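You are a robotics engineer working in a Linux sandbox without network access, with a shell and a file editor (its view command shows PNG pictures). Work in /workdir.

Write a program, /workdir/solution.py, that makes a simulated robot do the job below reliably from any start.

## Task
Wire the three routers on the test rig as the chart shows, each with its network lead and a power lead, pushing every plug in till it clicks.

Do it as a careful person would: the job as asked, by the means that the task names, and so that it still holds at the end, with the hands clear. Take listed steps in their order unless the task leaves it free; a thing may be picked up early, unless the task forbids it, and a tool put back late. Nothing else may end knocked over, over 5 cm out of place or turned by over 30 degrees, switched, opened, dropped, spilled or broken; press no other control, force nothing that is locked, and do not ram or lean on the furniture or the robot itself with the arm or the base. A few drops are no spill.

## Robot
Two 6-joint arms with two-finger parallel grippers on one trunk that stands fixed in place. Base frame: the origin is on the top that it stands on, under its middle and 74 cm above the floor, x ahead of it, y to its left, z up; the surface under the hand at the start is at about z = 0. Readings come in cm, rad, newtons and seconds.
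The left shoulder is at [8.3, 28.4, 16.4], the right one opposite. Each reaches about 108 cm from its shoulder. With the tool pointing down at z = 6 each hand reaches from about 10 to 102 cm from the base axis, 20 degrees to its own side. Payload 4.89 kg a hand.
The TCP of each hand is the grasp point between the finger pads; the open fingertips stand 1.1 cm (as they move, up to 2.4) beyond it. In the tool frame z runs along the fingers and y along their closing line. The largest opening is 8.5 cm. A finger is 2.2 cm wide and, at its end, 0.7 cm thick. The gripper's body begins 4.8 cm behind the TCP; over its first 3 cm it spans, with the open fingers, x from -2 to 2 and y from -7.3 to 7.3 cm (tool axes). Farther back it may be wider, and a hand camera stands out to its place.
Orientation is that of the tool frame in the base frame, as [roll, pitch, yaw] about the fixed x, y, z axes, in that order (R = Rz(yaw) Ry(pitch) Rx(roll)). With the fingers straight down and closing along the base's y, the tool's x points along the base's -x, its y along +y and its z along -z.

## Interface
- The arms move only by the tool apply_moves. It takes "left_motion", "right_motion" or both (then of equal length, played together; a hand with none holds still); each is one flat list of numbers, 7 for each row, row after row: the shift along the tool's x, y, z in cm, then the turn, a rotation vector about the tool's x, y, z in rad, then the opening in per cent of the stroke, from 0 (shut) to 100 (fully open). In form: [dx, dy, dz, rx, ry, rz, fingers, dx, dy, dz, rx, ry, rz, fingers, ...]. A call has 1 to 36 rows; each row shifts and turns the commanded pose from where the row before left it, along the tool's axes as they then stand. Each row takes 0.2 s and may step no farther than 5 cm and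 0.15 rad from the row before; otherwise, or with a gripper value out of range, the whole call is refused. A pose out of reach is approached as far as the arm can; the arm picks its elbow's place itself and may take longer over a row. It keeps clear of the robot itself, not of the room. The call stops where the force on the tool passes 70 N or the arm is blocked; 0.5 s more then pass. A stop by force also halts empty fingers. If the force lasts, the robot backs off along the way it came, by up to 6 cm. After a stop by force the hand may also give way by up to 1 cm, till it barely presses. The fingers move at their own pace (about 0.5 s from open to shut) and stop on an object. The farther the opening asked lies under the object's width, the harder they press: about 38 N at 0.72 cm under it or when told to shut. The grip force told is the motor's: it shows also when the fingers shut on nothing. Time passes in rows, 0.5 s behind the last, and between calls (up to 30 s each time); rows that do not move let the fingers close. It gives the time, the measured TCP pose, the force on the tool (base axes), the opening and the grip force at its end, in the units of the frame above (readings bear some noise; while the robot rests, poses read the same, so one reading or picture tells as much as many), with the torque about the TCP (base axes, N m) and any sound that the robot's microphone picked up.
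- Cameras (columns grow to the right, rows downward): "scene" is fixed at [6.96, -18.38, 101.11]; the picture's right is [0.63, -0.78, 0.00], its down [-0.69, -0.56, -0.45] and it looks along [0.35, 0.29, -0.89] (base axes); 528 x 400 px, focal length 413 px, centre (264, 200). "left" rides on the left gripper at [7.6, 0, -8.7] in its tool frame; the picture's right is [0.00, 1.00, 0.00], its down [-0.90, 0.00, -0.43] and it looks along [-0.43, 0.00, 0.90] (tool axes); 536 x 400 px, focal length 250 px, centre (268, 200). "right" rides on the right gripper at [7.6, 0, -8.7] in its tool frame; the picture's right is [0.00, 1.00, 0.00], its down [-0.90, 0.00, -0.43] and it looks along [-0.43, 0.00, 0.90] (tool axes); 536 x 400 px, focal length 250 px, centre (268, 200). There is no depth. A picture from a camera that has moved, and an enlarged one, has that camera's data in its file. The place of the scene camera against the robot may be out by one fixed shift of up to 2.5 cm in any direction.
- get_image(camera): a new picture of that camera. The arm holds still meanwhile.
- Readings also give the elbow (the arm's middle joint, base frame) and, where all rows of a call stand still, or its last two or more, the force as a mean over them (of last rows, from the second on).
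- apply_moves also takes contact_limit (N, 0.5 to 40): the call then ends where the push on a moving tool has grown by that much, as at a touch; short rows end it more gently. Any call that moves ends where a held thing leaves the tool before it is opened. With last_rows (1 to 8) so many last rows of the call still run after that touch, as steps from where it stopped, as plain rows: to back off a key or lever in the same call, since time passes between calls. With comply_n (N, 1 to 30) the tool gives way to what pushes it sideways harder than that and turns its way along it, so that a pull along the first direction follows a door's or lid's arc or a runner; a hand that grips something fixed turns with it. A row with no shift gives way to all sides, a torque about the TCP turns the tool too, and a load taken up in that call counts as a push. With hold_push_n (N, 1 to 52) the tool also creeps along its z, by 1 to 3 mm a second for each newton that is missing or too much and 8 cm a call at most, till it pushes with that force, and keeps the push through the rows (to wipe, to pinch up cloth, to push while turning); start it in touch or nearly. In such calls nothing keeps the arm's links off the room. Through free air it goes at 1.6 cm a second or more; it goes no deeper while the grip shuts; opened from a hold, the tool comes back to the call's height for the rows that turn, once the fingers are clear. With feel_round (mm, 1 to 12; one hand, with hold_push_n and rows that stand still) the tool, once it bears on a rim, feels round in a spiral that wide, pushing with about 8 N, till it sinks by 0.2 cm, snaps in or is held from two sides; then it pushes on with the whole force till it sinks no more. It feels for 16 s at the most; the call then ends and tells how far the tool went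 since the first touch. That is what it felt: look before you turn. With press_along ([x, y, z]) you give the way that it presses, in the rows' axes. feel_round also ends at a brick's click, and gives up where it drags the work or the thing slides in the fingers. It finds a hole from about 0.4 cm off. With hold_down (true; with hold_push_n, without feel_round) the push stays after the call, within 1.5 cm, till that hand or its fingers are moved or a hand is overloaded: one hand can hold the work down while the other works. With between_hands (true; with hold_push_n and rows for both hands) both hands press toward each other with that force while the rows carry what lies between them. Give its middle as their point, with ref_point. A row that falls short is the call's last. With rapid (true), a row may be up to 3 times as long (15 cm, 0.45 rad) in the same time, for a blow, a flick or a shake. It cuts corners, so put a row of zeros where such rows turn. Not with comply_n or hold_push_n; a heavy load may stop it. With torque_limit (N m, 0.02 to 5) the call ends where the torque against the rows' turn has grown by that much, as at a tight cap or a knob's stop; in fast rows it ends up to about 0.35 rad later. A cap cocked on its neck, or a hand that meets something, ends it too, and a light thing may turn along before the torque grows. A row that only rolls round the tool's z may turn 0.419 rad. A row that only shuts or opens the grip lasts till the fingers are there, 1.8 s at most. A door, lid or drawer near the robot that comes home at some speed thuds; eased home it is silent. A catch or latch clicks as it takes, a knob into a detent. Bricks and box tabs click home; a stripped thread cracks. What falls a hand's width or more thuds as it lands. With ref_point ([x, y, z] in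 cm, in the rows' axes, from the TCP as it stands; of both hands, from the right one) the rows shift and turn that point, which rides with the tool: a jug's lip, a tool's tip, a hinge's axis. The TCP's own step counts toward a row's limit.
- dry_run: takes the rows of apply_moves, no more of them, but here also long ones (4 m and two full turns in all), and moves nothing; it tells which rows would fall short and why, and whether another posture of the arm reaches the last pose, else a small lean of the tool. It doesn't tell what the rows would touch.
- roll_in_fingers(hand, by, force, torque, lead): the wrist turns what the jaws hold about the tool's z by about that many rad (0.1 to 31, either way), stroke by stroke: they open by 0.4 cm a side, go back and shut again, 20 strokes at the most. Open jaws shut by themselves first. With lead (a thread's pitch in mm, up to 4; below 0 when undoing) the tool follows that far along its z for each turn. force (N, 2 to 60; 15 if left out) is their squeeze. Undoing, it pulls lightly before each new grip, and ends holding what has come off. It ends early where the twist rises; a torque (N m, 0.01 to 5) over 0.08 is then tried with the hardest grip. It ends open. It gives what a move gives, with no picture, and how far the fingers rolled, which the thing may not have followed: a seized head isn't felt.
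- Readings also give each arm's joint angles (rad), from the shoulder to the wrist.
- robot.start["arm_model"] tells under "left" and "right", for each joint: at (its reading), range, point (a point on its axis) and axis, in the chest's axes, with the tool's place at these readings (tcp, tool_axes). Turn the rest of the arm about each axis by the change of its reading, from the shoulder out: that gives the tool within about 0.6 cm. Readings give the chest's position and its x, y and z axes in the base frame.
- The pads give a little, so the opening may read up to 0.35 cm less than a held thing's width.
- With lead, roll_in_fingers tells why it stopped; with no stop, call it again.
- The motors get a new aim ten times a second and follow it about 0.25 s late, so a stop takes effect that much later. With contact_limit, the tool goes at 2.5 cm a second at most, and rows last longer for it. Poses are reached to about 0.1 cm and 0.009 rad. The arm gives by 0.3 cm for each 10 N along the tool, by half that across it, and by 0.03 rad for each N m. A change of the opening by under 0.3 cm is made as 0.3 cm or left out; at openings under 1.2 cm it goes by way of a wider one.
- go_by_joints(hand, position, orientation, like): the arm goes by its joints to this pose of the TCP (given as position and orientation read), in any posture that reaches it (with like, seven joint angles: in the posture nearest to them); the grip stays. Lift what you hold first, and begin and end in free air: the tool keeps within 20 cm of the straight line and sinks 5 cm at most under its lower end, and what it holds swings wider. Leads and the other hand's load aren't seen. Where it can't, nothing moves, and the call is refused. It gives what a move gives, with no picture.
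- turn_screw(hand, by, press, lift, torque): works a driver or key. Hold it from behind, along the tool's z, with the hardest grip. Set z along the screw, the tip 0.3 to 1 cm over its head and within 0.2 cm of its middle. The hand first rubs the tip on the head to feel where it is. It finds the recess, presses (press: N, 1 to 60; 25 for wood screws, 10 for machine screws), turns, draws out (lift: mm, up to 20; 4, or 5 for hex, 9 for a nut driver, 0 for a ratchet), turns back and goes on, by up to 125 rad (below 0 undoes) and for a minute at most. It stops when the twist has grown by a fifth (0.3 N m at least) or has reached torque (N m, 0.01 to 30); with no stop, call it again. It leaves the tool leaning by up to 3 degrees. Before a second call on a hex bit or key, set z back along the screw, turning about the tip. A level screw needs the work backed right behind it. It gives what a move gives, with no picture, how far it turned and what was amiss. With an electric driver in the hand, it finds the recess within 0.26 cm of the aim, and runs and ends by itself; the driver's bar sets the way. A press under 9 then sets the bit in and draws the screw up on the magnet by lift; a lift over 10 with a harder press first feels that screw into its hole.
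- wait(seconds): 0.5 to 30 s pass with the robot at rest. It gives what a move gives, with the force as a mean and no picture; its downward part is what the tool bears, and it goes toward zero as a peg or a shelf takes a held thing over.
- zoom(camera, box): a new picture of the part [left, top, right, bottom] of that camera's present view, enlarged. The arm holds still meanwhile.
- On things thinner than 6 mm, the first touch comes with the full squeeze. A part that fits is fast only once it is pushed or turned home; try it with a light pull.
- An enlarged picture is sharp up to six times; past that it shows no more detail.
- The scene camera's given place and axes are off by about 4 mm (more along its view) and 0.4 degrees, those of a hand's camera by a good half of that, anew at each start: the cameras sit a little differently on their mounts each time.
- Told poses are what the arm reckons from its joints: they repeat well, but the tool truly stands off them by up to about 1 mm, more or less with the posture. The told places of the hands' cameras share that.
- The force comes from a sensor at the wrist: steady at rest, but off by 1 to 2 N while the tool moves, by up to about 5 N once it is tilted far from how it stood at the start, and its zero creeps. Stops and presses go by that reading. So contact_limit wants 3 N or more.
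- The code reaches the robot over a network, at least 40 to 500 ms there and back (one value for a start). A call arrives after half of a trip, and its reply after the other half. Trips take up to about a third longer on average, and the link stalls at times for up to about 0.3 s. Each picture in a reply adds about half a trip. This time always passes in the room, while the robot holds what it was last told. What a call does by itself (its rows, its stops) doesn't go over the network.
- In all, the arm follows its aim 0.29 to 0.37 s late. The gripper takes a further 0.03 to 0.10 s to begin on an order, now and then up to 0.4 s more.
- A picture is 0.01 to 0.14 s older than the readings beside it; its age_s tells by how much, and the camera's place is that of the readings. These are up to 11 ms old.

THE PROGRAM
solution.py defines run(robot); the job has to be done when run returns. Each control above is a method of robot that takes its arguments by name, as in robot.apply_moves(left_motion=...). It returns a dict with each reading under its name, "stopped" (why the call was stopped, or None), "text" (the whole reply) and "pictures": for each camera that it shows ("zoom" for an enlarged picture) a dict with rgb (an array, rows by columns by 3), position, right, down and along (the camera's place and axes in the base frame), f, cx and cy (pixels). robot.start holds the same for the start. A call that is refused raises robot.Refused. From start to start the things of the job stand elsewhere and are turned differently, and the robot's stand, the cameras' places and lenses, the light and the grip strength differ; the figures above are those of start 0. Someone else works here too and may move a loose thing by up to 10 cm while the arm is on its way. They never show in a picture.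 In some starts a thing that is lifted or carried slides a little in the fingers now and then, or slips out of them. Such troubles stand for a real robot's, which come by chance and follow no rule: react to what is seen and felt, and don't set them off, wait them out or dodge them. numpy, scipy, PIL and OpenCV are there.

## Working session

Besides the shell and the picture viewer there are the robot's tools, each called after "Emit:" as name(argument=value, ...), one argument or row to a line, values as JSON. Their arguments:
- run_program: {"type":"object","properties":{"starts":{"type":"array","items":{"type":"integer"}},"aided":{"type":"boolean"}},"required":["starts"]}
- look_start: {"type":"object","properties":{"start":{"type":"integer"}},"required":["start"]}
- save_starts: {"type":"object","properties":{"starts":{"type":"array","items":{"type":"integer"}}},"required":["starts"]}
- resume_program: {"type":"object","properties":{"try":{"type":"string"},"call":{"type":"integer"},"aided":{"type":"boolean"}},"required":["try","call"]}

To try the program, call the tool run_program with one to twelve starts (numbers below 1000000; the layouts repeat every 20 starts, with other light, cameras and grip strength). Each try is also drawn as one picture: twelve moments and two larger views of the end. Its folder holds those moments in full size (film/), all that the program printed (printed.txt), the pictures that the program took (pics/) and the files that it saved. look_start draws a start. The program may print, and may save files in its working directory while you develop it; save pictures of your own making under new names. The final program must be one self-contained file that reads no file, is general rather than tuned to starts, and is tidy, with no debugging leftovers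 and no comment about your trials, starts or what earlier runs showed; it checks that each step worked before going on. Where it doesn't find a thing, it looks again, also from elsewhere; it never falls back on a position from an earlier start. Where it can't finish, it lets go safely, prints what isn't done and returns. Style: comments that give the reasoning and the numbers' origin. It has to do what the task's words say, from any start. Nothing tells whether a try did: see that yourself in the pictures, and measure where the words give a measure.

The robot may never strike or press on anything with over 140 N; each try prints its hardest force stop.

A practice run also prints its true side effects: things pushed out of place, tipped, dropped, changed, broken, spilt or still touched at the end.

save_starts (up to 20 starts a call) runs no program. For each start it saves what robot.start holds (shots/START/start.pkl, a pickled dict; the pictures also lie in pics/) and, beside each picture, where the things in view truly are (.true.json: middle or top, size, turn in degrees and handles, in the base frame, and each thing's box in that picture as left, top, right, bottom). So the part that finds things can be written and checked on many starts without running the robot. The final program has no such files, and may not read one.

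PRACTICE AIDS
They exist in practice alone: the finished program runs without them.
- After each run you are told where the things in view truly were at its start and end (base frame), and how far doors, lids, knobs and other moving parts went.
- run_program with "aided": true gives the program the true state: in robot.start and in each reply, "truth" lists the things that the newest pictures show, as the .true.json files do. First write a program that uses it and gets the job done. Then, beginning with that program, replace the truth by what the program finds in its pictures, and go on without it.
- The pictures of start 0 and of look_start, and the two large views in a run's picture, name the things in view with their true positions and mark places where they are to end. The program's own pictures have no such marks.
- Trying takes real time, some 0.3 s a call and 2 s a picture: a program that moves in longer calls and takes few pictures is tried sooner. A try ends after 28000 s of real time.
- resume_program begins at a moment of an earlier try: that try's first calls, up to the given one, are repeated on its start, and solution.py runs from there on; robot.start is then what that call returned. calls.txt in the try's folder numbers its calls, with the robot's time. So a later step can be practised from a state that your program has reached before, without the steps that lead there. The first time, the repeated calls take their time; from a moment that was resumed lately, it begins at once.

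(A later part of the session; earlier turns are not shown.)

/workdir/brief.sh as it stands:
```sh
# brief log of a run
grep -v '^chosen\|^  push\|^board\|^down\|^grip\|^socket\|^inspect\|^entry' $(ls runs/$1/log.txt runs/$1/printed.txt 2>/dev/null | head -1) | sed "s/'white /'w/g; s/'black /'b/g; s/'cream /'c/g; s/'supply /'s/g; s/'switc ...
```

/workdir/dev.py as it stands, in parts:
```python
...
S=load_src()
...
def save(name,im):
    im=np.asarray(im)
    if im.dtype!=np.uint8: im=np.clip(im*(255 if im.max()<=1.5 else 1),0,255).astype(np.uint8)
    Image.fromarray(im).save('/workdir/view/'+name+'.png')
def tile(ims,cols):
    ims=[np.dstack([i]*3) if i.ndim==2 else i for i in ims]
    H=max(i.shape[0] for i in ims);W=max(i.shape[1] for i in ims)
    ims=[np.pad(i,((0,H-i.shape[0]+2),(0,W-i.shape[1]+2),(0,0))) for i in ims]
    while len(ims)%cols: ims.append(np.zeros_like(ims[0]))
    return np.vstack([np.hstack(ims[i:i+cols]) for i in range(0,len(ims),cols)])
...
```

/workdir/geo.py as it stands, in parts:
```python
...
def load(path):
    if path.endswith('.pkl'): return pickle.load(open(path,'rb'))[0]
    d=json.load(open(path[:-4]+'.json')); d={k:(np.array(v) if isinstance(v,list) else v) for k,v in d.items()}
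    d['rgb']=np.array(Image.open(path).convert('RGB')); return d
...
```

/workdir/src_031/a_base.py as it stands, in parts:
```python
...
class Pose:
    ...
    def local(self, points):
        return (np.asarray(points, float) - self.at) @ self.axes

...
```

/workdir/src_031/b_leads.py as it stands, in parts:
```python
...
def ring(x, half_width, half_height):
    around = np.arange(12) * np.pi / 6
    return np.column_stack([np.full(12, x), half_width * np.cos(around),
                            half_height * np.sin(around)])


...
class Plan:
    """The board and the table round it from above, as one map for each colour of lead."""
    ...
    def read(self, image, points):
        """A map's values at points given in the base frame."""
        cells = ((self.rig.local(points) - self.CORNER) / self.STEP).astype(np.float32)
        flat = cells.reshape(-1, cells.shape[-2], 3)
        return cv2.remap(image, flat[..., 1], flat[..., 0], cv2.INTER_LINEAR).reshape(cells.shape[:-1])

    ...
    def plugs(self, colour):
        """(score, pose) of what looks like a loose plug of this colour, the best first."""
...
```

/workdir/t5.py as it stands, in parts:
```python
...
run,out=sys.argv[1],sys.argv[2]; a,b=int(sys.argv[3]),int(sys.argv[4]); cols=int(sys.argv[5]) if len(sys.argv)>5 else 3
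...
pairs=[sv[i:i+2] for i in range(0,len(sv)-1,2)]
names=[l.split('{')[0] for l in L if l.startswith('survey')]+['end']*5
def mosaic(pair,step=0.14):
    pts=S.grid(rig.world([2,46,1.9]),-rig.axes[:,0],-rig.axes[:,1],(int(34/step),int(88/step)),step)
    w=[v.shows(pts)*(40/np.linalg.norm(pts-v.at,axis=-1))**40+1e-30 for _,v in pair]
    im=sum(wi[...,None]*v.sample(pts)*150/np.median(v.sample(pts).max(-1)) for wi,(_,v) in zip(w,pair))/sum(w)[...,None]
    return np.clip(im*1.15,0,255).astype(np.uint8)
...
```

Emit:
run_program(
  starts=[101,113,120,106,108,118,107,109,103,117,119,105],
)

```text
start 101: the program ran to its end; ended at 1027 s after 560 calls; force stops 0; side effects: none; picture: runs/032_start101/film.png
truly, at the start (base frame, cm): yellow network lead middle [33.5, 9.9, 1.7]; yellow network plug middle [33.8, 27.2, 2.0], turned -1.0 degrees; yellow network plug middle [33.1, -7.3, 2.0], turned 179.0 degrees; green network lead middle [29.9, -10.0, 1.7]; green network plug middle [30.3, 8.7, 2.0], turned -1.0 degrees; green network plug middle [29.5, -28.8, 2.0], turned 179.0 degrees; red network lead middle [26.9, -3.0, 1.7]; red network plug middle [27.4, 26.8, 2.0], turned -1.0 degrees; red network plug middle [26.2, -32.7, 2.0], turned 179.0 degrees; black power lead middle [23.7, 2.1, 1.6]; black power plug middle [24.3, 28.2, 2.0], turned -1.0 degrees; black power plug middle [23.2, -24.0, 2.0], turned 179.0 degrees; black power lead middle [20.3, -7.8, 1.6]; black power plug middle [20.9, 18.3, 2.0], turned -1.0 degrees; black power plug middle [19.8, -33.9, 2.0], turned 179.0 degrees; black power lead middle [17.5, -0.8, 1.6]
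truly, at the end (base frame, cm): yellow network lead middle [30.2, 21.4, 3.2]; yellow network plug middle [39.3, 26.6, 4.8], turned -93.0 degrees; yellow network plug middle [39.0, 15.5, 4.8], turned -90.0 degrees; green network lead middle [29.5, 4.3, 3.1]; green network plug middle [38.9, 12.8, 4.8], turned -93.0 degrees; green network plug middle [38.6, -4.4, 4.8], turned -91.0 degrees; red network lead middle [27.8, -11.3, 2.8]; red network plug middle [38.9, 9.8, 4.8], turned -88.0 degrees; red network plug middle [38.0, -33.3, 4.8], turned -93.0 degrees; black power lead middle [28.9, 3.5, 3.2]; black power plug middle [38.9, 22.1, 4.8], turned -90.0 degrees; black power plug middle [38.2, -15.4, 4.8], turned -92.0 degrees; black power lead middle [24.9, -13.8, 2.8]; black power plug middle [38.4, -8.9, 4.8], turned -91.0 degrees; black power plug middle [38.2, -18.7, 4.8], turned -91.0 degrees; black power lead middle [24.6, -29.9, 2.7]
All twelve plugs are home.

start 113: the program ran to its end; ended at 1368 s after 751 calls; force stops 0; side effects: none; picture: runs/032_start113/film.png
truly, at the start (base frame, cm): yellow network lead middle [33.0, 0.1, 1.7]; yellow network plug middle [32.9, 17.4, 2.0], turned 1.0 degrees; yellow network plug middle [33.2, -17.1, 2.0], turned -179.0 degrees; green network lead middle [30.0, -19.9, 1.7]; green network plug middle [29.8, -1.1, 2.0], turned 1.0 degrees; green network plug middle [30.2, -38.6, 2.0], turned -179.0 degrees; red network lead middle [26.8, -12.9, 1.7]; red network plug middle [26.5, 16.8, 2.0], turned 1.0 degrees; red network plug middle [27.0, -42.7, 2.0], turned -179.0 degrees; black power lead middle [23.4, -7.9, 1.6]; black power plug middle [23.3, 18.1, 2.0], turned 1.0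 degrees; black power plug middle [23.7, -34.0, 2.0], turned -179.0 degrees; black power lead middle [20.3, -18.0, 1.6]; black power plug middle [20.1, 8.1, 2.0], turned 1.0 degrees; black power plug middle [20.6, -44.1, 2.0], turned -179.0 degrees; black power lead middle [17.3, -11.0, 1.6]
truly, at the end (base frame, cm): yellow network lead middle [29.4, 11.4, 3.2]; yellow network plug middle [38.3, 17.0, 4.8], turned -90.0 degrees; yellow network plug middle [38.4, 5.8, 4.8], turned -87.0 degrees; green network lead middle [29.3, -5.8, 3.1]; green network plug middle [38.4, 3.1, 4.8], turned -89.0 degrees; green network plug middle [38.6, -14.1, 4.8], turned -89.0 degrees; red network lead middle [28.5, -20.8, 2.8]; red network plug middle [38.4, 0.2, 4.8], turned -88.0 degrees; red network plug middle [38.8, -42.9, 4.8], turned -92.0 degrees; black power lead middle [28.5, -6.4, 2.9]; black power plug middle [38.1, 12.4, 4.8], turned -88.0 degrees; black power plug middle [38.5, -25.1, 4.8], turned -91.0 degrees; black power lead middle [31.1, -26.7, 3.9]; black power plug middle [38.5, -28.3, 4.8], turned -89.0 degrees; black power plug middle [38.6, -31.5, 4.8], turned -89.0 degrees; black power lead middle [26.8, -33.2, 2.8]
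All twelve plugs are home.

start 120: the program ran to its end; ended at 1066 s after 472 calls; force stops 0; side effects: none; picture: runs/032_start120/film.png
truly, at the start (base frame, cm): yellow network lead middle [38.4, 18.8, 1.7]; yellow network plug middle [38.4, 36.0, 2.0], turned 0.0 degrees; yellow network plug middle [38.4, 1.5, 2.0], turned -180.0 degrees; green network lead middle [35.2, -1.3, 1.7]; green network plug middle [35.2, 17.5, 2.0], turned 0.0 degrees; green network plug middle [35.2, -20.0, 2.0], turned -180.0 degrees; red network lead middle [32.0, 5.7, 1.7]; red network plug middle [32.0, 35.5, 2.0], turned 0.0 degrees; red network plug middle [32.0, -24.0, 2.0], turned -180.0 degrees; black power lead middle [28.7, 10.8, 1.6]; black power plug middle [28.8, 36.8, 2.0], turned 0.0 degrees; black power plug middle [28.8, -15.3, 2.0], turned 180.0 degrees; black power lead middle [25.5, 0.7, 1.6]; black power plug middle [25.6, 26.8, 2.0], turned 0.0 degrees; black power plug middle [25.6, -25.3, 2.0], turned 180.0 degrees; black power lead middle [22.6, 7.8, 1.6]
truly, at the end (base frame, cm): yellow network lead middle [34.8, 30.2, 3.2]; yellow network plug middle [43.7, 35.6, 4.8], turned -92.0 degrees; yellow network plug middle [43.9, 24.4, 4.8], turned -89.0 degrees; green network lead middle [34.6, 13.2, 3.1]; green network plug middle [43.8, 21.7, 4.8], turned -92.0 degrees; green network plug middle [43.9, 4.6, 4.8], turned -90.0 degrees; red network lead middle [33.0, -2.5, 2.8]; red network plug middle [43.8, 18.8, 4.8], turned -88.0 degrees; red network plug middle [43.8, -24.4, 4.8], turned -93.0 degrees; black power lead middle [33.9, 12.3, 2.9]; black power plug middle [43.6, 31.0, 4.8], turned -89.0 degrees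; black power plug middle [43.7, -6.5, 4.8], turned -91.0 degrees; black power lead middle [30.3, -5.3, 2.8]; black power plug middle [43.7, 0.0, 4.8], turned -90.0 degrees; black power plug middle [43.7, -9.8, 4.8], turned -90.0 degrees; black power lead middle [30.4, -21.1, 2.8]
All twelve plugs are home.

start 106: the program ran to its end; ended at 1039 s after 516 calls; force stops 0; side effects: none; picture: runs/032_start106/film.png
truly, at the start (base frame, cm): yellow network lead middle [38.4, -1.2, 1.7]; yellow network plug middle [38.4, 16.0, 2.0], turned 0.0 degrees; yellow network plug middle [38.4, -18.5, 2.0], turned -180.0 degrees; green network lead middle [35.2, -21.3, 1.7]; green network plug middle [35.2, -2.5, 2.0], turned 0.0 degrees; green network plug middle [35.2, -40.0, 2.0], turned -180.0 degrees; red network lead middle [32.0, -14.3, 1.7]; red network plug middle [32.0, 15.5, 2.0], turned 0.0 degrees; red network plug middle [32.0, -44.0, 2.0], turned -180.0 degrees; black power lead middle [28.7, -9.2, 1.6]; black power plug middle [28.8, 16.8, 2.0], turned 0.0 degrees; black power plug middle [28.8, -35.3, 2.0], turned 180.0 degrees; black power lead middle [25.5, -19.3, 1.6]; black power plug middle [25.6, 6.8, 2.0], turned 0.0 degrees; black power plug middle [25.6, -45.3, 2.0], turned 180.0 degrees; black power lead middle [22.6, -12.2, 1.6]
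truly, at the end (base frame, cm): yellow network lead middle [34.8, 10.1, 3.2]; yellow network plug middle [43.8, 15.6, 4.8], turned -91.0 degrees; yellow network plug middle [43.8, 4.4, 4.8], turned -88.0 degrees; green network lead middle [34.6, -6.9, 3.1]; green network plug middle [43.9, 1.7, 4.8], turned -90.0 degrees; green network plug middle [43.7, -15.4, 4.8], turned -90.0 degrees; red network lead middle [33.1, -22.6, 2.8]; red network plug middle [43.8, -1.2, 4.8], turned -89.0 degrees; red network plug middle [43.8, -44.4, 4.8], turned -92.0 degrees; black power lead middle [33.9, -7.6, 2.9]; black power plug middle [43.6, 11.0, 4.8], turned -89.0 degrees; black power plug middle [43.7, -26.5, 4.8], turned -91.0 degrees; black power lead middle [30.3, -25.0, 2.8]; black power plug middle [43.7, -19.9, 4.8], turned -90.0 degrees; black power plug middle [43.6, -29.7, 4.8], turned -90.0 degrees; black power lead middle [30.4, -41.1, 2.8]
All twelve plugs are home.

start 108: the program ran to its end; ended at 1099 s after 512 calls; force stops 0; side effects: none; picture: runs/032_start108/film.png
truly, at the start (base frame, cm): yellow network lead middle [38.5, 4.0, 1.7]; yellow network plug middle [38.8, 21.2, 2.0], turned -1.0 degrees; yellow network plug middle [38.1, -13.3, 2.0], turned 179.0 degrees; green network lead middle [34.9, -16.0, 1.7]; green network plug middle [35.2, 2.8, 2.0], turned -1.0 degrees; green network plug middle [34.5, -34.7, 2.0], turned 179.0 degrees; red network lead middle [31.8, -8.9, 1.7]; red network plug middle [32.4, 20.9, 2.0], turned -1.0 degrees; red network plug middle [31.2, -38.6, 2.0], turned 179.0 degrees; black power lead middle [28.6, -3.8, 1.6]; black power plug middle [29.2, 22.2, 2.0], turned -1.0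 degrees; black power plug middle [28.2, -29.9, 2.0], turned 179.0 degrees; black power lead middle [25.2, -13.8, 1.6]; black power plug middle [25.8, 12.3, 2.0], turned -1.0 degrees; black power plug middle [24.7, -39.8, 2.0], turned 179.0 degrees; black power lead middle [22.4, -6.7, 1.6]
truly, at the end (base frame, cm): yellow network lead middle [35.1, 15.6, 3.2]; yellow network plug middle [44.1, 20.7, 4.8], turned -94.0 degrees; yellow network plug middle [44.0, 9.5, 4.8], turned -90.0 degrees; green network lead middle [34.5, -1.6, 3.1]; green network plug middle [43.9, 6.8, 4.8], turned -93.0 degrees; green network plug middle [43.5, -10.4, 4.8], turned -91.0 degrees; red network lead middle [32.6, -17.2, 2.8]; red network plug middle [43.9, 3.9, 4.8], turned -89.0 degrees; red network plug middle [42.9, -39.2, 4.8], turned -94.0 degrees; black power lead middle [33.8, -2.3, 2.9]; black power plug middle [43.9, 16.1, 4.8], turned -90.0 degrees; black power plug middle [43.2, -21.4, 4.8], turned -93.0 degrees; black power lead middle [29.8, -19.7, 2.8]; black power plug middle [43.3, -14.8, 4.8], turned -91.0 degrees; black power plug middle [43.1, -24.6, 4.8], turned -92.0 degrees; black power lead middle [29.6, -35.8, 2.7]
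All twelve plugs are home.

start 118: the program ran to its end; ended at 894 s after 515 calls; force stops 0; side effects: none; picture: runs/032_start118/film.png
truly, at the start (base frame, cm): yellow network lead middle [37.8, 19.2, 1.7]; yellow network plug middle [37.8, 36.4, 2.0], turned 0.0 degrees; yellow network plug middle [37.8, 1.9, 2.0], turned -180.0 degrees; green network lead middle [34.6, -0.8, 1.7]; green network plug middle [34.6, 17.9, 2.0], turned 0.0 degrees; green network plug middle [34.6, -19.6, 2.0], turned -180.0 degrees; red network lead middle [31.4, 6.2, 1.7]; red network plug middle [31.4, 35.9, 2.0], turned 0.0 degrees; red network plug middle [31.4, -23.6, 2.0], turned -180.0 degrees; black power lead middle [28.1, 11.2, 1.6]; black power plug middle [28.2, 37.3, 2.0], turned 0.0 degrees; black power plug middle [28.2, -14.9, 2.0], turned -180.0 degrees; black power lead middle [24.9, 1.2, 1.6]; black power plug middle [25.0, 27.3, 2.0], turned 0.0 degrees; black power plug middle [25.0, -24.9, 2.0], turned -180.0 degrees; black power lead middle [22.0, 8.2, 1.6]
truly, at the end (base frame, cm): yellow network lead middle [34.2, 30.7, 3.2]; yellow network plug middle [43.2, 36.1, 4.8], turned -92.0 degrees; yellow network plug middle [43.1, 24.8, 4.8], turned -88.0 degrees; green network lead middle [34.0, 13.5, 3.1]; green network plug middle [43.2, 22.1, 4.8], turned -91.0 degrees; green network plug middle [43.2, 5.0, 4.8], turned -90.0 degrees; red network lead middle [32.4, -2.1, 2.8]; red network plug middle [43.1, 19.2, 4.8], turned -87.0 degrees; red network plug middle [43.2, -23.9, 4.8], turned -92.0 degrees; black power lead middle [33.3, 12.8, 2.9]; black power plug middle [43.0, 31.5, 4.8], turned -89.0 degrees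; black power plug middle [43.0, -6.1, 4.8], turned -91.0 degrees; black power lead middle [29.7, -4.8, 2.8]; black power plug middle [43.0, 0.5, 4.8], turned -90.0 degrees; black power plug middle [43.1, -9.3, 4.8], turned -90.0 degrees; black power lead middle [29.8, -20.6, 2.8]
All twelve plugs are home.

start 107: the program ran to its end; ended at 897 s after 470 calls; force stops 0; side effects: none; picture: runs/032_start107/film.png
truly, at the start (base frame, cm): yellow network lead middle [38.4, 13.8, 1.7]; yellow network plug middle [38.4, 31.0, 2.0], turned 0.0 degrees; yellow network plug middle [38.4, -3.5, 2.0], turned -180.0 degrees; green network lead middle [35.2, -6.3, 1.7]; green network plug middle [35.2, 12.5, 2.0], turned 0.0 degrees; green network plug middle [35.2, -25.0, 2.0], turned -180.0 degrees; red network lead middle [32.0, 0.7, 1.7]; red network plug middle [32.0, 30.5, 2.0], turned 0.0 degrees; red network plug middle [32.0, -29.0, 2.0], turned -180.0 degrees; black power lead middle [28.7, 5.8, 1.6]; black power plug middle [28.8, 31.8, 2.0], turned 0.0 degrees; black power plug middle [28.8, -20.3, 2.0], turned 180.0 degrees; black power lead middle [25.5, -4.3, 1.6]; black power plug middle [25.6, 21.8, 2.0], turned 0.0 degrees; black power plug middle [25.6, -30.3, 2.0], turned 180.0 degrees; black power lead middle [22.6, 2.8, 1.6]
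truly, at the end (base frame, cm): yellow network lead middle [34.8, 25.2, 3.2]; yellow network plug middle [43.8, 30.6, 4.8], turned -91.0 degrees; yellow network plug middle [43.8, 19.4, 4.8], turned -88.0 degrees; green network lead middle [34.5, 8.1, 3.1]; green network plug middle [43.8, 16.7, 4.8], turned -91.0 degrees; green network plug middle [43.8, -0.4, 4.8], turned -90.0 degrees; red network lead middle [33.1, -7.5, 2.8]; red network plug middle [43.7, 13.8, 4.8], turned -89.0 degrees; red network plug middle [43.8, -29.4, 4.8], turned -92.0 degrees; black power lead middle [33.9, 7.2, 2.9]; black power plug middle [43.6, 26.0, 4.8], turned -89.0 degrees; black power plug middle [43.7, -11.5, 4.8], turned -91.0 degrees; black power lead middle [30.3, -10.3, 2.8]; black power plug middle [43.7, -5.0, 4.8], turned -90.0 degrees; black power plug middle [43.7, -14.8, 4.8], turned -90.0 degrees; black power lead middle [30.3, -26.0, 2.8]
All twelve plugs are home.

start 109: the program ran to its end; ended at 872 s after 475 calls; force stops 0; side effects: none; picture: runs/032_start109/film.png
truly, at the start (base frame, cm): yellow network lead middle [37.6, 14.6, 1.7]; yellow network plug middle [37.6, 31.8, 2.0], turned 0.0 degrees; yellow network plug middle [37.5, -2.7, 2.0], turned 180.0 degrees; green network lead middle [34.3, -5.4, 1.7]; green network plug middle [34.4, 13.3, 2.0], turned 0.0 degrees; green network plug middle [34.3, -24.2, 2.0], turned 180.0 degrees; red network lead middle [31.2, 1.6, 1.7]; red network plug middle [31.2, 31.3, 2.0], turned 0.0 degrees; red network plug middle [31.0, -28.2, 2.0], turned 180.0 degrees; black power lead middle [27.9, 6.6, 1.6]; black power plug middle [28.0, 32.7, 2.0], turned 0.0 degrees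; black power plug middle [27.9, -19.5, 2.0], turned 180.0 degrees; black power lead middle [24.7, -3.4, 1.6]; black power plug middle [24.8, 22.7, 2.0], turned 0.0 degrees; black power plug middle [24.6, -29.5, 2.0], turned 180.0 degrees; black power lead middle [21.7, 3.6, 1.6]
truly, at the end (base frame, cm): yellow network lead middle [34.1, 26.2, 3.2]; yellow network plug middle [43.0, 31.4, 4.8], turned -93.0 degrees; yellow network plug middle [43.0, 20.2, 4.8], turned -89.0 degrees; green network lead middle [33.7, 9.0, 3.1]; green network plug middle [42.9, 17.5, 4.8], turned -92.0 degrees; green network plug middle [42.9, 0.4, 4.8], turned -90.0 degrees; red network lead middle [32.2, -6.7, 2.8]; red network plug middle [43.0, 14.6, 4.8], turned -89.0 degrees; red network plug middle [42.8, -28.6, 4.8], turned -91.0 degrees; black power lead middle [33.3, 8.0, 2.8]; black power plug middle [42.8, 26.8, 4.8], turned -89.0 degrees; black power plug middle [42.7, -10.7, 4.8], turned -91.0 degrees; black power lead middle [29.4, -9.5, 2.8]; black power plug middle [42.7, -4.1, 4.8], turned -91.0 degrees; black power plug middle [42.7, -14.0, 4.8], turned -90.0 degrees; black power lead middle [29.4, -25.2, 2.8]
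All twelve plugs are home.

start 103: the program ran to its end; ended at 1001 s after 573 calls; force stops 0; side effects: none; picture: runs/032_start103/film.png
truly, at the start (base frame, cm): yellow network lead middle [32.6, 9.5, 1.7]; yellow network plug middle [32.4, 26.8, 2.0], turned 1.0 degrees; yellow network plug middle [32.8, -7.7, 2.0], turned -179.0 degrees; green network lead middle [29.7, -10.5, 1.7]; green network plug middle [29.4, 8.2, 2.0], turned 1.0 degrees; green network plug middle [29.9, -29.3, 2.0], turned -179.0 degrees; red network lead middle [26.4, -3.6, 1.7]; red network plug middle [26.0, 26.2, 2.0], turned 1.0 degrees; red network plug middle [26.7, -33.3, 2.0], turned -179.0 degrees; black power lead middle [23.0, 1.4, 1.6]; black power plug middle [22.8, 27.5, 2.0], turned 1.0 degrees; black power plug middle [23.4, -24.7, 2.0], turned -179.0 degrees; black power lead middle [20.0, -8.6, 1.6]; black power plug middle [19.7, 17.4, 2.0], turned 1.0 degrees; black power plug middle [20.3, -34.7, 2.0], turned -179.0 degrees; black power lead middle [16.9, -1.7, 1.6]
truly, at the end (base frame, cm): yellow network lead middle [28.8, 21.0, 3.2]; yellow network plug middle [37.7, 26.4, 4.8], turned -90.0 degrees; yellow network plug middle [37.9, 15.2, 4.8], turned -89.0 degrees; green network lead middle [28.8, 3.9, 3.1]; green network plug middle [37.9, 12.5, 4.8], turned -91.0 degrees; green network plug middle [38.1, -4.6, 4.8], turned -89.0 degrees; red network lead middle [27.6, -12.0, 2.8]; red network plug middle [38.0, 9.6, 4.8], turned -88.0 degrees; red network plug middle [38.6, -33.6, 4.8], turned -90.0 degrees; black power lead middle [28.1, 3.0, 2.9]; black power plug middle [37.6, 21.8, 4.8], turned -88.0 degrees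; black power plug middle [38.1, -15.7, 4.8], turned -91.0 degrees; black power lead middle [24.8, -14.5, 2.8]; black power plug middle [38.0, -9.1, 4.8], turned -89.0 degrees; black power plug middle [38.2, -18.9, 4.8], turned -90.0 degrees; black power lead middle [25.1, -30.5, 2.7]
All twelve plugs are home.

start 117: the program ran to its end; ended at 1134 s after 623 calls; force stops 0; side effects: none; picture: runs/032_start117/film.png
truly, at the start (base frame, cm): yellow network lead middle [33.4, 8.8, 1.7]; yellow network plug middle [33.4, 26.0, 2.0], turned 0.0 degrees; yellow network plug middle [33.4, -8.5, 2.0], turned -180.0 degrees; green network lead middle [30.2, -11.3, 1.7]; green network plug middle [30.2, 7.5, 2.0], turned 0.0 degrees; green network plug middle [30.2, -30.0, 2.0], turned -180.0 degrees; red network lead middle [27.0, -4.3, 1.7]; red network plug middle [27.0, 25.5, 2.0], turned 0.0 degrees; red network plug middle [27.0, -34.0, 2.0], turned -180.0 degrees; black power lead middle [23.7, 0.8, 1.6]; black power plug middle [23.8, 26.8, 2.0], turned 0.0 degrees; black power plug middle [23.8, -25.3, 2.0], turned 180.0 degrees; black power lead middle [20.5, -9.3, 1.6]; black power plug middle [20.6, 16.8, 2.0], turned 0.0 degrees; black power plug middle [20.6, -35.3, 2.0], turned 180.0 degrees; black power lead middle [17.6, -2.2, 1.6]
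truly, at the end (base frame, cm): yellow network lead middle [29.8, 20.2, 3.2]; yellow network plug middle [38.8, 25.6, 4.8], turned -91.0 degrees; yellow network plug middle [38.8, 14.4, 4.8], turned -89.0 degrees; green network lead middle [29.6, 3.0, 3.0]; green network plug middle [38.8, 11.7, 4.8], turned -92.0 degrees; green network plug middle [38.8, -5.4, 4.8], turned -90.0 degrees; red network lead middle [28.0, -12.7, 2.8]; red network plug middle [38.7, 8.8, 4.8], turned -89.0 degrees; red network plug middle [38.7, -34.4, 4.8], turned -91.0 degrees; black power lead middle [29.2, 2.1, 3.2]; black power plug middle [38.6, 21.0, 4.8], turned -89.0 degrees; black power plug middle [38.7, -16.5, 4.8], turned -90.0 degrees; black power lead middle [25.3, -15.2, 2.8]; black power plug middle [38.6, -9.9, 4.8], turned -90.0 degrees; black power plug middle [38.7, -19.7, 4.8], turned -90.0 degrees; black power lead middle [25.3, -31.2, 2.8]
All twelve plugs are home.

start 119: the program ran to its end; ended at 1053 s after 564 calls; force stops 0; side effects: none; picture: runs/032_start119/film.png
truly, at the start (base frame, cm): yellow network lead middle [33.4, 8.8, 1.7]; yellow network plug middle [33.4, 26.0, 2.0], turned 0.0 degrees; yellow network plug middle [33.4, -8.5, 2.0], turned -180.0 degrees; green network lead middle [30.2, -11.3, 1.7]; green network plug middle [30.2, 7.5, 2.0], turned 0.0 degrees; green network plug middle [30.2, -30.0, 2.0], turned -180.0 degrees; red network lead middle [27.0, -4.3, 1.7]; red network plug middle [27.0, 25.5, 2.0], turned 0.0 degrees; red network plug middle [27.0, -34.0, 2.0], turned -180.0 degrees; black power lead middle [23.7, 0.8, 1.6]; black power plug middle [23.8, 26.8, 2.0], turned 0.0 degrees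; black power plug middle [23.8, -25.3, 2.0], turned 180.0 degrees; black power lead middle [20.5, -9.3, 1.6]; black power plug middle [20.6, 16.8, 2.0], turned 0.0 degrees; black power plug middle [20.6, -35.3, 2.0], turned 180.0 degrees; black power lead middle [17.6, -2.2, 1.6]
truly, at the end (base frame, cm): yellow network lead middle [29.8, 20.3, 3.2]; yellow network plug middle [38.8, 25.6, 4.8], turned -91.0 degrees; yellow network plug middle [38.8, 14.4, 4.8], turned -89.0 degrees; green network lead middle [29.5, 3.1, 3.1]; green network plug middle [38.7, 11.7, 4.8], turned -92.0 degrees; green network plug middle [38.8, -5.4, 4.8], turned -90.0 degrees; red network lead middle [28.0, -12.6, 2.8]; red network plug middle [38.7, 8.8, 4.8], turned -88.0 degrees; red network plug middle [38.8, -34.4, 4.8], turned -91.0 degrees; black power lead middle [28.9, 2.3, 2.9]; black power plug middle [38.6, 21.0, 4.8], turned -89.0 degrees; black power plug middle [38.6, -16.5, 4.8], turned -91.0 degrees; black power lead middle [25.3, -15.2, 2.7]; black power plug middle [38.6, -9.9, 4.8], turned -90.0 degrees; black power plug middle [38.7, -19.7, 4.8], turned -90.0 degrees; black power lead middle [25.4, -31.2, 2.8]
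All twelve plugs are home.

start 105: the program ran to its end; ended at 953 s after 528 calls; force stops 0; side effects: none; picture: runs/032_start105/film.png
truly, at the start (base frame, cm): yellow network lead middle [32.8, 11.1, 1.7]; yellow network plug middle [32.6, 28.3, 2.0], turned 1.0 degrees; yellow network plug middle [33.0, -6.2, 2.0], turned -179.0 degrees; green network lead middle [29.8, -9.0, 1.7]; green network plug middle [29.6, 9.8, 2.0], turned 1.0 degrees; green network plug middle [30.0, -27.7, 2.0], turned -179.0 degrees; red network lead middle [26.5, -2.0, 1.7]; red network plug middle [26.2, 27.8, 2.0], turned 1.0 degrees; red network plug middle [26.9, -31.7, 2.0], turned -179.0 degrees; black power lead middle [23.2, 3.0, 1.6]; black power plug middle [22.9, 29.0, 2.0], turned 1.0 degrees; black power plug middle [23.6, -23.1, 2.0], turned -179.0 degrees; black power lead middle [20.1, -7.1, 1.6]; black power plug middle [19.9, 19.0, 2.0], turned 1.0 degrees; black power plug middle [20.5, -33.1, 2.0], turned -179.0 degrees; black power lead middle [17.1, -0.1, 1.6]
truly, at the end (base frame, cm): yellow network lead middle [29.0, 22.6, 3.2]; yellow network plug middle [37.9, 28.0, 4.8], turned -90.0 degrees; yellow network plug middle [38.0, 16.8, 4.8], turned -89.0 degrees; green network lead middle [29.0, 5.3, 3.1]; green network plug middle [38.1, 14.1, 4.8], turned -90.0 degrees; green network plug middle [38.3, -3.1, 4.8], turned -89.0 degrees; red network lead middle [27.6, -10.2, 2.8]; red network plug middle [38.1, 11.2, 4.8], turned -88.0 degrees; red network plug middle [38.6, -32.0, 4.8], turned -92.0 degrees; black power lead middle [28.3, 4.7, 2.9]; black power plug middle [37.8, 23.4, 4.8], turned -88.0 degrees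; black power plug middle [38.3, -14.1, 4.8], turned -91.0 degrees; black power lead middle [24.9, -12.9, 2.8]; black power plug middle [38.2, -7.6, 4.8], turned -90.0 degrees; black power plug middle [38.3, -17.4, 4.8], turned -90.0 degrees; black power lead middle [25.2, -28.8, 2.7]
All twelve plugs are home.
```

```bash
cd /workdir && sh brief.sh 032_start113 200 | grep -v 'raw held' | tail -42; python t5.py 032_start113 out 12 24 3
```

```text
close white 12V left 0.00 [23.16 22.51 2.00] 1.57 -> [23.26 22.62 2.02] 1.56 0.00 roll 0.00 score 11.70 8.21 0.93
PLUGGED white 12V 0.86 [-0.70 -0.30 -3.20]
survey supply A 0 0 {sA:(-16.2,-15.6,-90),sB:(-19.4,-31.1,-90),c12V:(-22.4,-24.2,-90),sC:(-22.4,28.1,90),b12V:(-19.4,21.2,90)}
close supply A right 0.20 [23.66 -28.54 2.00] -1.57 -> [23.68 -28.59 1.96] -1.57 0.00 roll 0.00 score 11.93 8.31 0.93
PLUGGED supply A 1.07 [-1.40 0.50 -3.40]
survey supply B 0 0 {sB:(-19.2,-31.1,-90),c12V:(-22.2,-24.2,-90),sC:(-22.4,28.1,90),b12V:(-19.4,21.0,90)}
make room black 12V [-19.43 36.00 2.00] 1.58 True
close black 12V right 0.45 [20.05 8.11 2.00] 1.57 -> [20.10 8.19 2.00] 1.57 0.00 roll 0.00 score 12.13 9.33 0.93
lay down at [-19.50 36.00 2.00] 1.58 1.14
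survey supply B 0 0 {sB:(-19.4,-16.2,-90),c12V:(-22.2,-24.2,-90),sC:(-22.4,28.1,90),b12V:(-19.5,35.9,90)}
close supply B right 0.30 [20.46 -29.09 2.00] -1.57 -> [20.38 -29.09 1.96] -1.56 0.00 roll 0.00 score 11.62 8.33 0.93
lay down at [-10.00 -15.50 2.00] -0.77 0.22
survey supply B 1 0 {sB:(-10.0,-15.6,-45),c12V:(-22.2,-24.2,-90),sC:(-22.2,27.9,90),b12V:(-19.7,33.8,95)}
close supply B right 0.00 [29.87 -28.38 2.00] -0.79 -> [29.85 -28.43 2.00] -0.77 0.00 roll 0.00 score 12.17 8.41 0.92
PLUGGED supply B 0.88 [-0.50 0.30 -2.80]
survey cream 12V 0 0 {c12V:(-22.2,-24.2,-90),sC:(-22.4,28.1,90),b12V:(-19.2,28.7,95)}
make room supply C [-22.41 36.00 2.00] 1.58 True
close supply C left 0.10 [17.01 15.11 2.00] 1.57 -> [17.09 15.09 1.98] 1.59 0.00 roll 0.00 score 11.65 8.31 0.92
lay down at [-22.00 35.00 2.00] 1.58 2.60
survey cream 12V 0 0 {c12V:(-22.4,-17.2,-90),sC:(-21.9,35.0,90),b12V:(-19.2,28.7,95)}
close cream 12V right 0.45 [17.50 -30.17 2.00] -1.57 -> [17.45 -30.09 2.00] -1.56 0.00 roll 0.00 score 11.95 8.52 0.93
lay down at [-9.00 -34.00 2.00] -1.56 0.48
survey cream 12V 1 0 {c12V:(-8.9,-34.3,-85),sC:(-19.5,16.4,105),b12V:(-19.2,28.7,95)}
close cream 12V right 0.00 [31.15 -47.07 2.00] -1.48 -> [30.99 -46.99 2.20] -1.48 -0.18 roll 0.00 score 10.74 7.43 0.91
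PLUGGED cream 12V 1.01 [-1.30 0.20 -3.20]
survey supply C 0 0 {sC:(-15.0,2.5,105),b12V:(-19.2,28.8,95)}
close supply C right 0.00 [24.57 -10.40 2.00] 1.83 -> [24.67 -10.18 2.21] 1.83 0.00 roll 0.35 score 6.40 6.67 0.66
survey supply C 1 1 {sC:(-15.1,2.5,105),b12V:(-19.2,28.7,95)}
close supply C right 0.00 [24.56 -10.38 2.00] 1.83 -> [24.65 -10.12 2.21] 1.83 0.00 roll 0.35 score 6.42 5.85 0.66
survey supply C 2 2 {sC:(-15.0,2.6,105),b12V:(-19.2,28.7,95)}
TOW supply C right [-10.66 -10.80 3.80] -0.97 -> [-6.39 -25.18 3.80] -1.27
  pinch [-0.00 0.02 0.05] 0.20 [-0.70 0.00 0.40]
  towed [-0.88 3.07 2.36] 0.20 [-0.10 2.20 0.00] stopped in row 5 (right hand):the force on the tool changed by as much as was asked; the commanded pose now lies on the rows line,as far along as the t
survey supply C 3 0 {sC:(-3.2,-23.9,15),b12V:(-18.3,9.7,95)}
close supply C right 0.00 [36.68 -36.70 2.00] 0.26 -> [36.42 -36.72 1.96] 0.20 0.00 roll -0.10 score 10.10 6.77 0.91
PLUGGED supply C 1.03 [-0.40 -0.20 -2.80]
survey black 12V 0 0 {b12V:(-18.3,9.7,95)}
close black 12V right 0.00 [21.20 -3.24 2.00] 1.66 -> [21.17 -2.96 1.94] 1.63 0.00 roll 0.00 score 12.11 8.59 0.95
PLUGGED black 12V 0.97 [-3.50 0.20 -4.00]
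survey supply B 2 0 {sB:(-18.0,13.6,100)}
close supply B right 0.00 [21.51 0.67 2.00] 1.75 -> [21.46 0.70 2.05] 1.78 0.00 roll 0.00 score 12.40 8.63 0.93
PLUGGED supply B 0.92 [-0.90 -0.20 -3.00]
26
```

View /workdir/view/out.png

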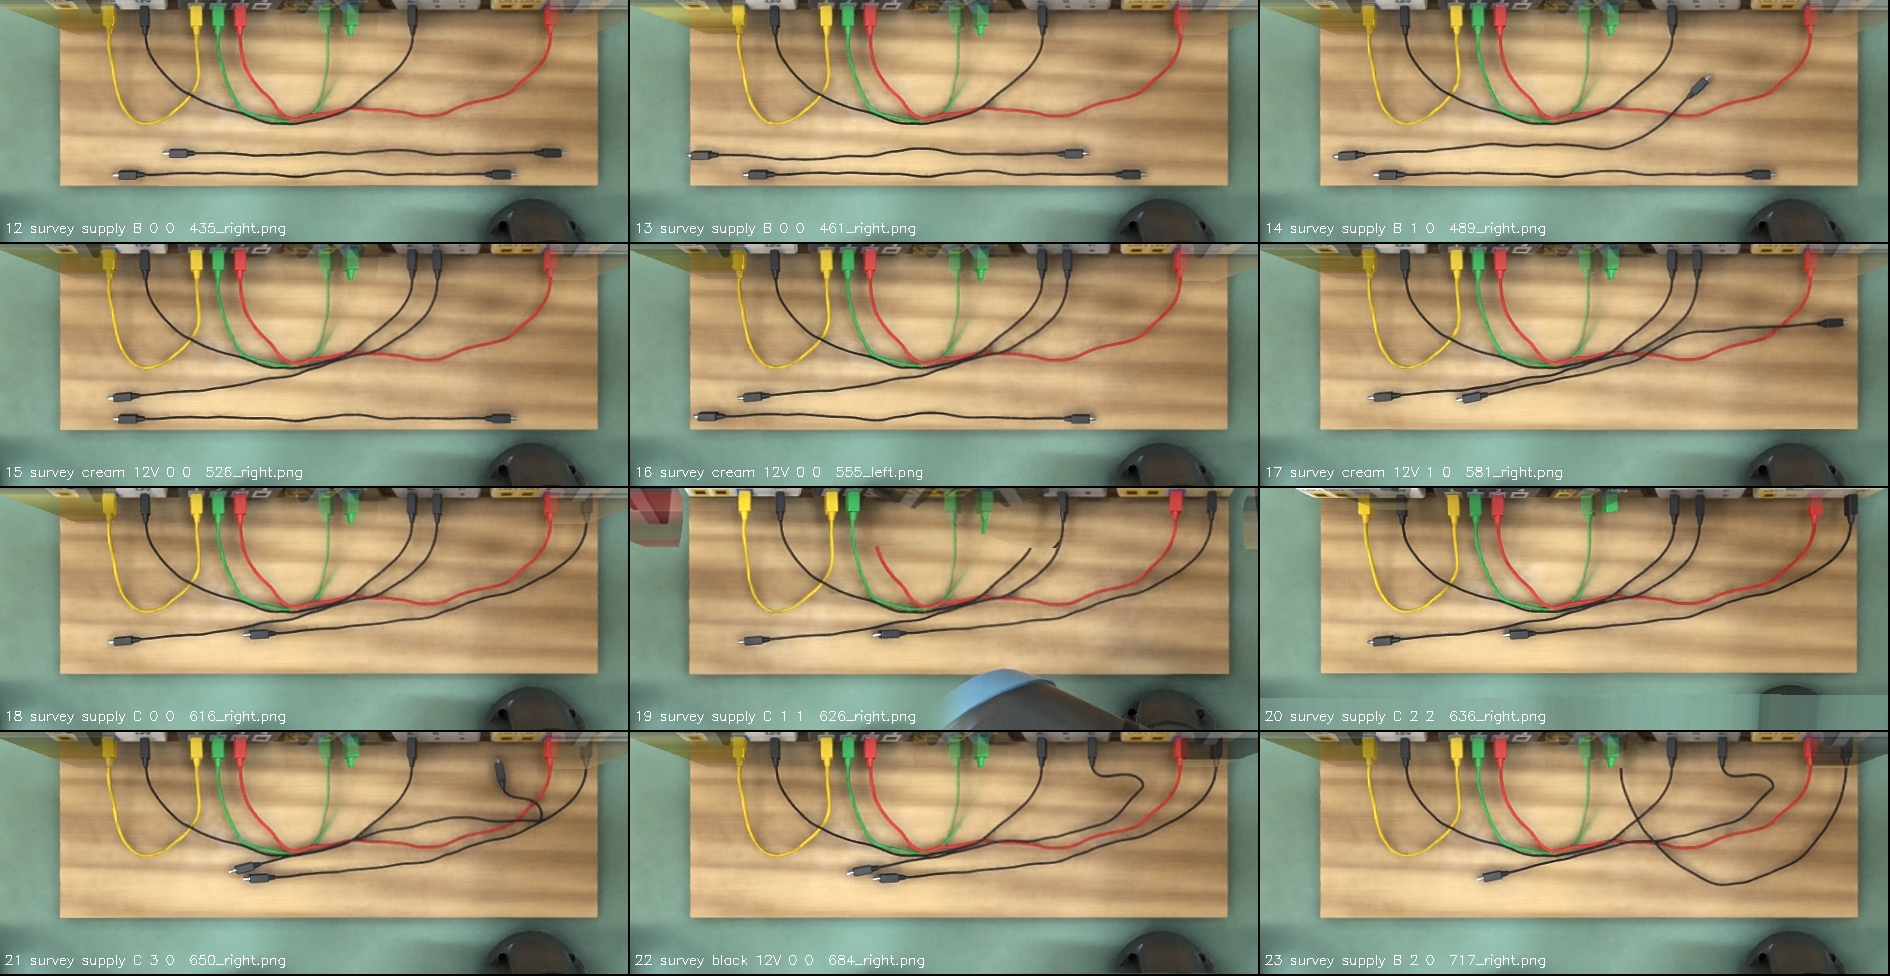

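```bash
cd /workdir && cat > t12.py <<'EOF'
# plugs found in the surveys of a run: python t12.py RUN first last colour
import sys
sys.argv=[sys.argv[0],sys.argv[1],'x',sys.argv[2],sys.argv[3],'3',sys.argv[4]]
exec(open('t5.py').read().split("if __name__")[0])
col=sys.argv[6]
st=pickle.load(open(f'shots/{int(run.split("start")[1])%20}/start.pkl','rb'))
bases=[(np.array(st['chest position'])+st['arm_model'][s]['point'][0])*[1,1,0] for s in ('left','right')]
fx=[b_+np.vstack([S.ring(z,10.5,10.5) for z in (0,15)])[:,::-1] for b_ in bases]
ims=[]
for k in range(a,min(b,len(pairs))):
    plan=S.Plan([v for _,v in pairs[k]],rig,fx)
    print(k,names[k],[(round(s,2),*rig.local(p.at)[:2].round(1).tolist(),round(np.degrees(p.yaw))) for s,p in plan.plugs(col) if rig.local(p.at)[0]<-2.5])
    ims.append(np.hstack([cv2.resize(mosaic(pairs[k],0.15)[60:180,40:400],None,fx=2.5,fy=2.5,interpolation=cv2.INTER_CUBIC),cv2.resize(np.dstack([plan.maps[col][::-1,::-1]*255]*3)[46:166,120:480],None,fx=2.5,fy=2.5,interpolation=cv2.INTER_CUBIC).clip(0,255).astype(np.uint8)]))
save('out',tile(ims,1))
EOF
python t12.py 032_start113 18 22 black
```

```text
18 survey supply C 0 0  [(1.37, -19.2, 28.5, 95), (1.2, -15.2, 2.9, 105), (1.15, -18.5, 9.8, 95)]
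19 survey supply C 1 1  [(1.38, -19.2, 28.7, 95), (1.21, -15.2, 3.0, 105), (1.17, -18.4, 9.8, 95), (1.01, -36.8, 10.8, 90), (0.57, -14.0, -2.0, -70)]
20 survey supply C 2 2  [(1.39, -19.2, 28.7, 95), (1.19, -15.0, 2.5, 105), (1.18, -18.3, 9.7, 95), (0.67, -13.8, -2.2, -70)]
21 survey supply C 3 0  [(1.31, -3.4, -23.9, 15), (1.25, -18.3, 9.7, 95), (1.23, -17.0, 12.1, 105), (1.09, -12.4, -5.1, -65), (1.03, -10.4, -29.0, -55), (0.87, -15.5, 7.6, 95), (0.67, -10.6, -23.5, -100)]
```

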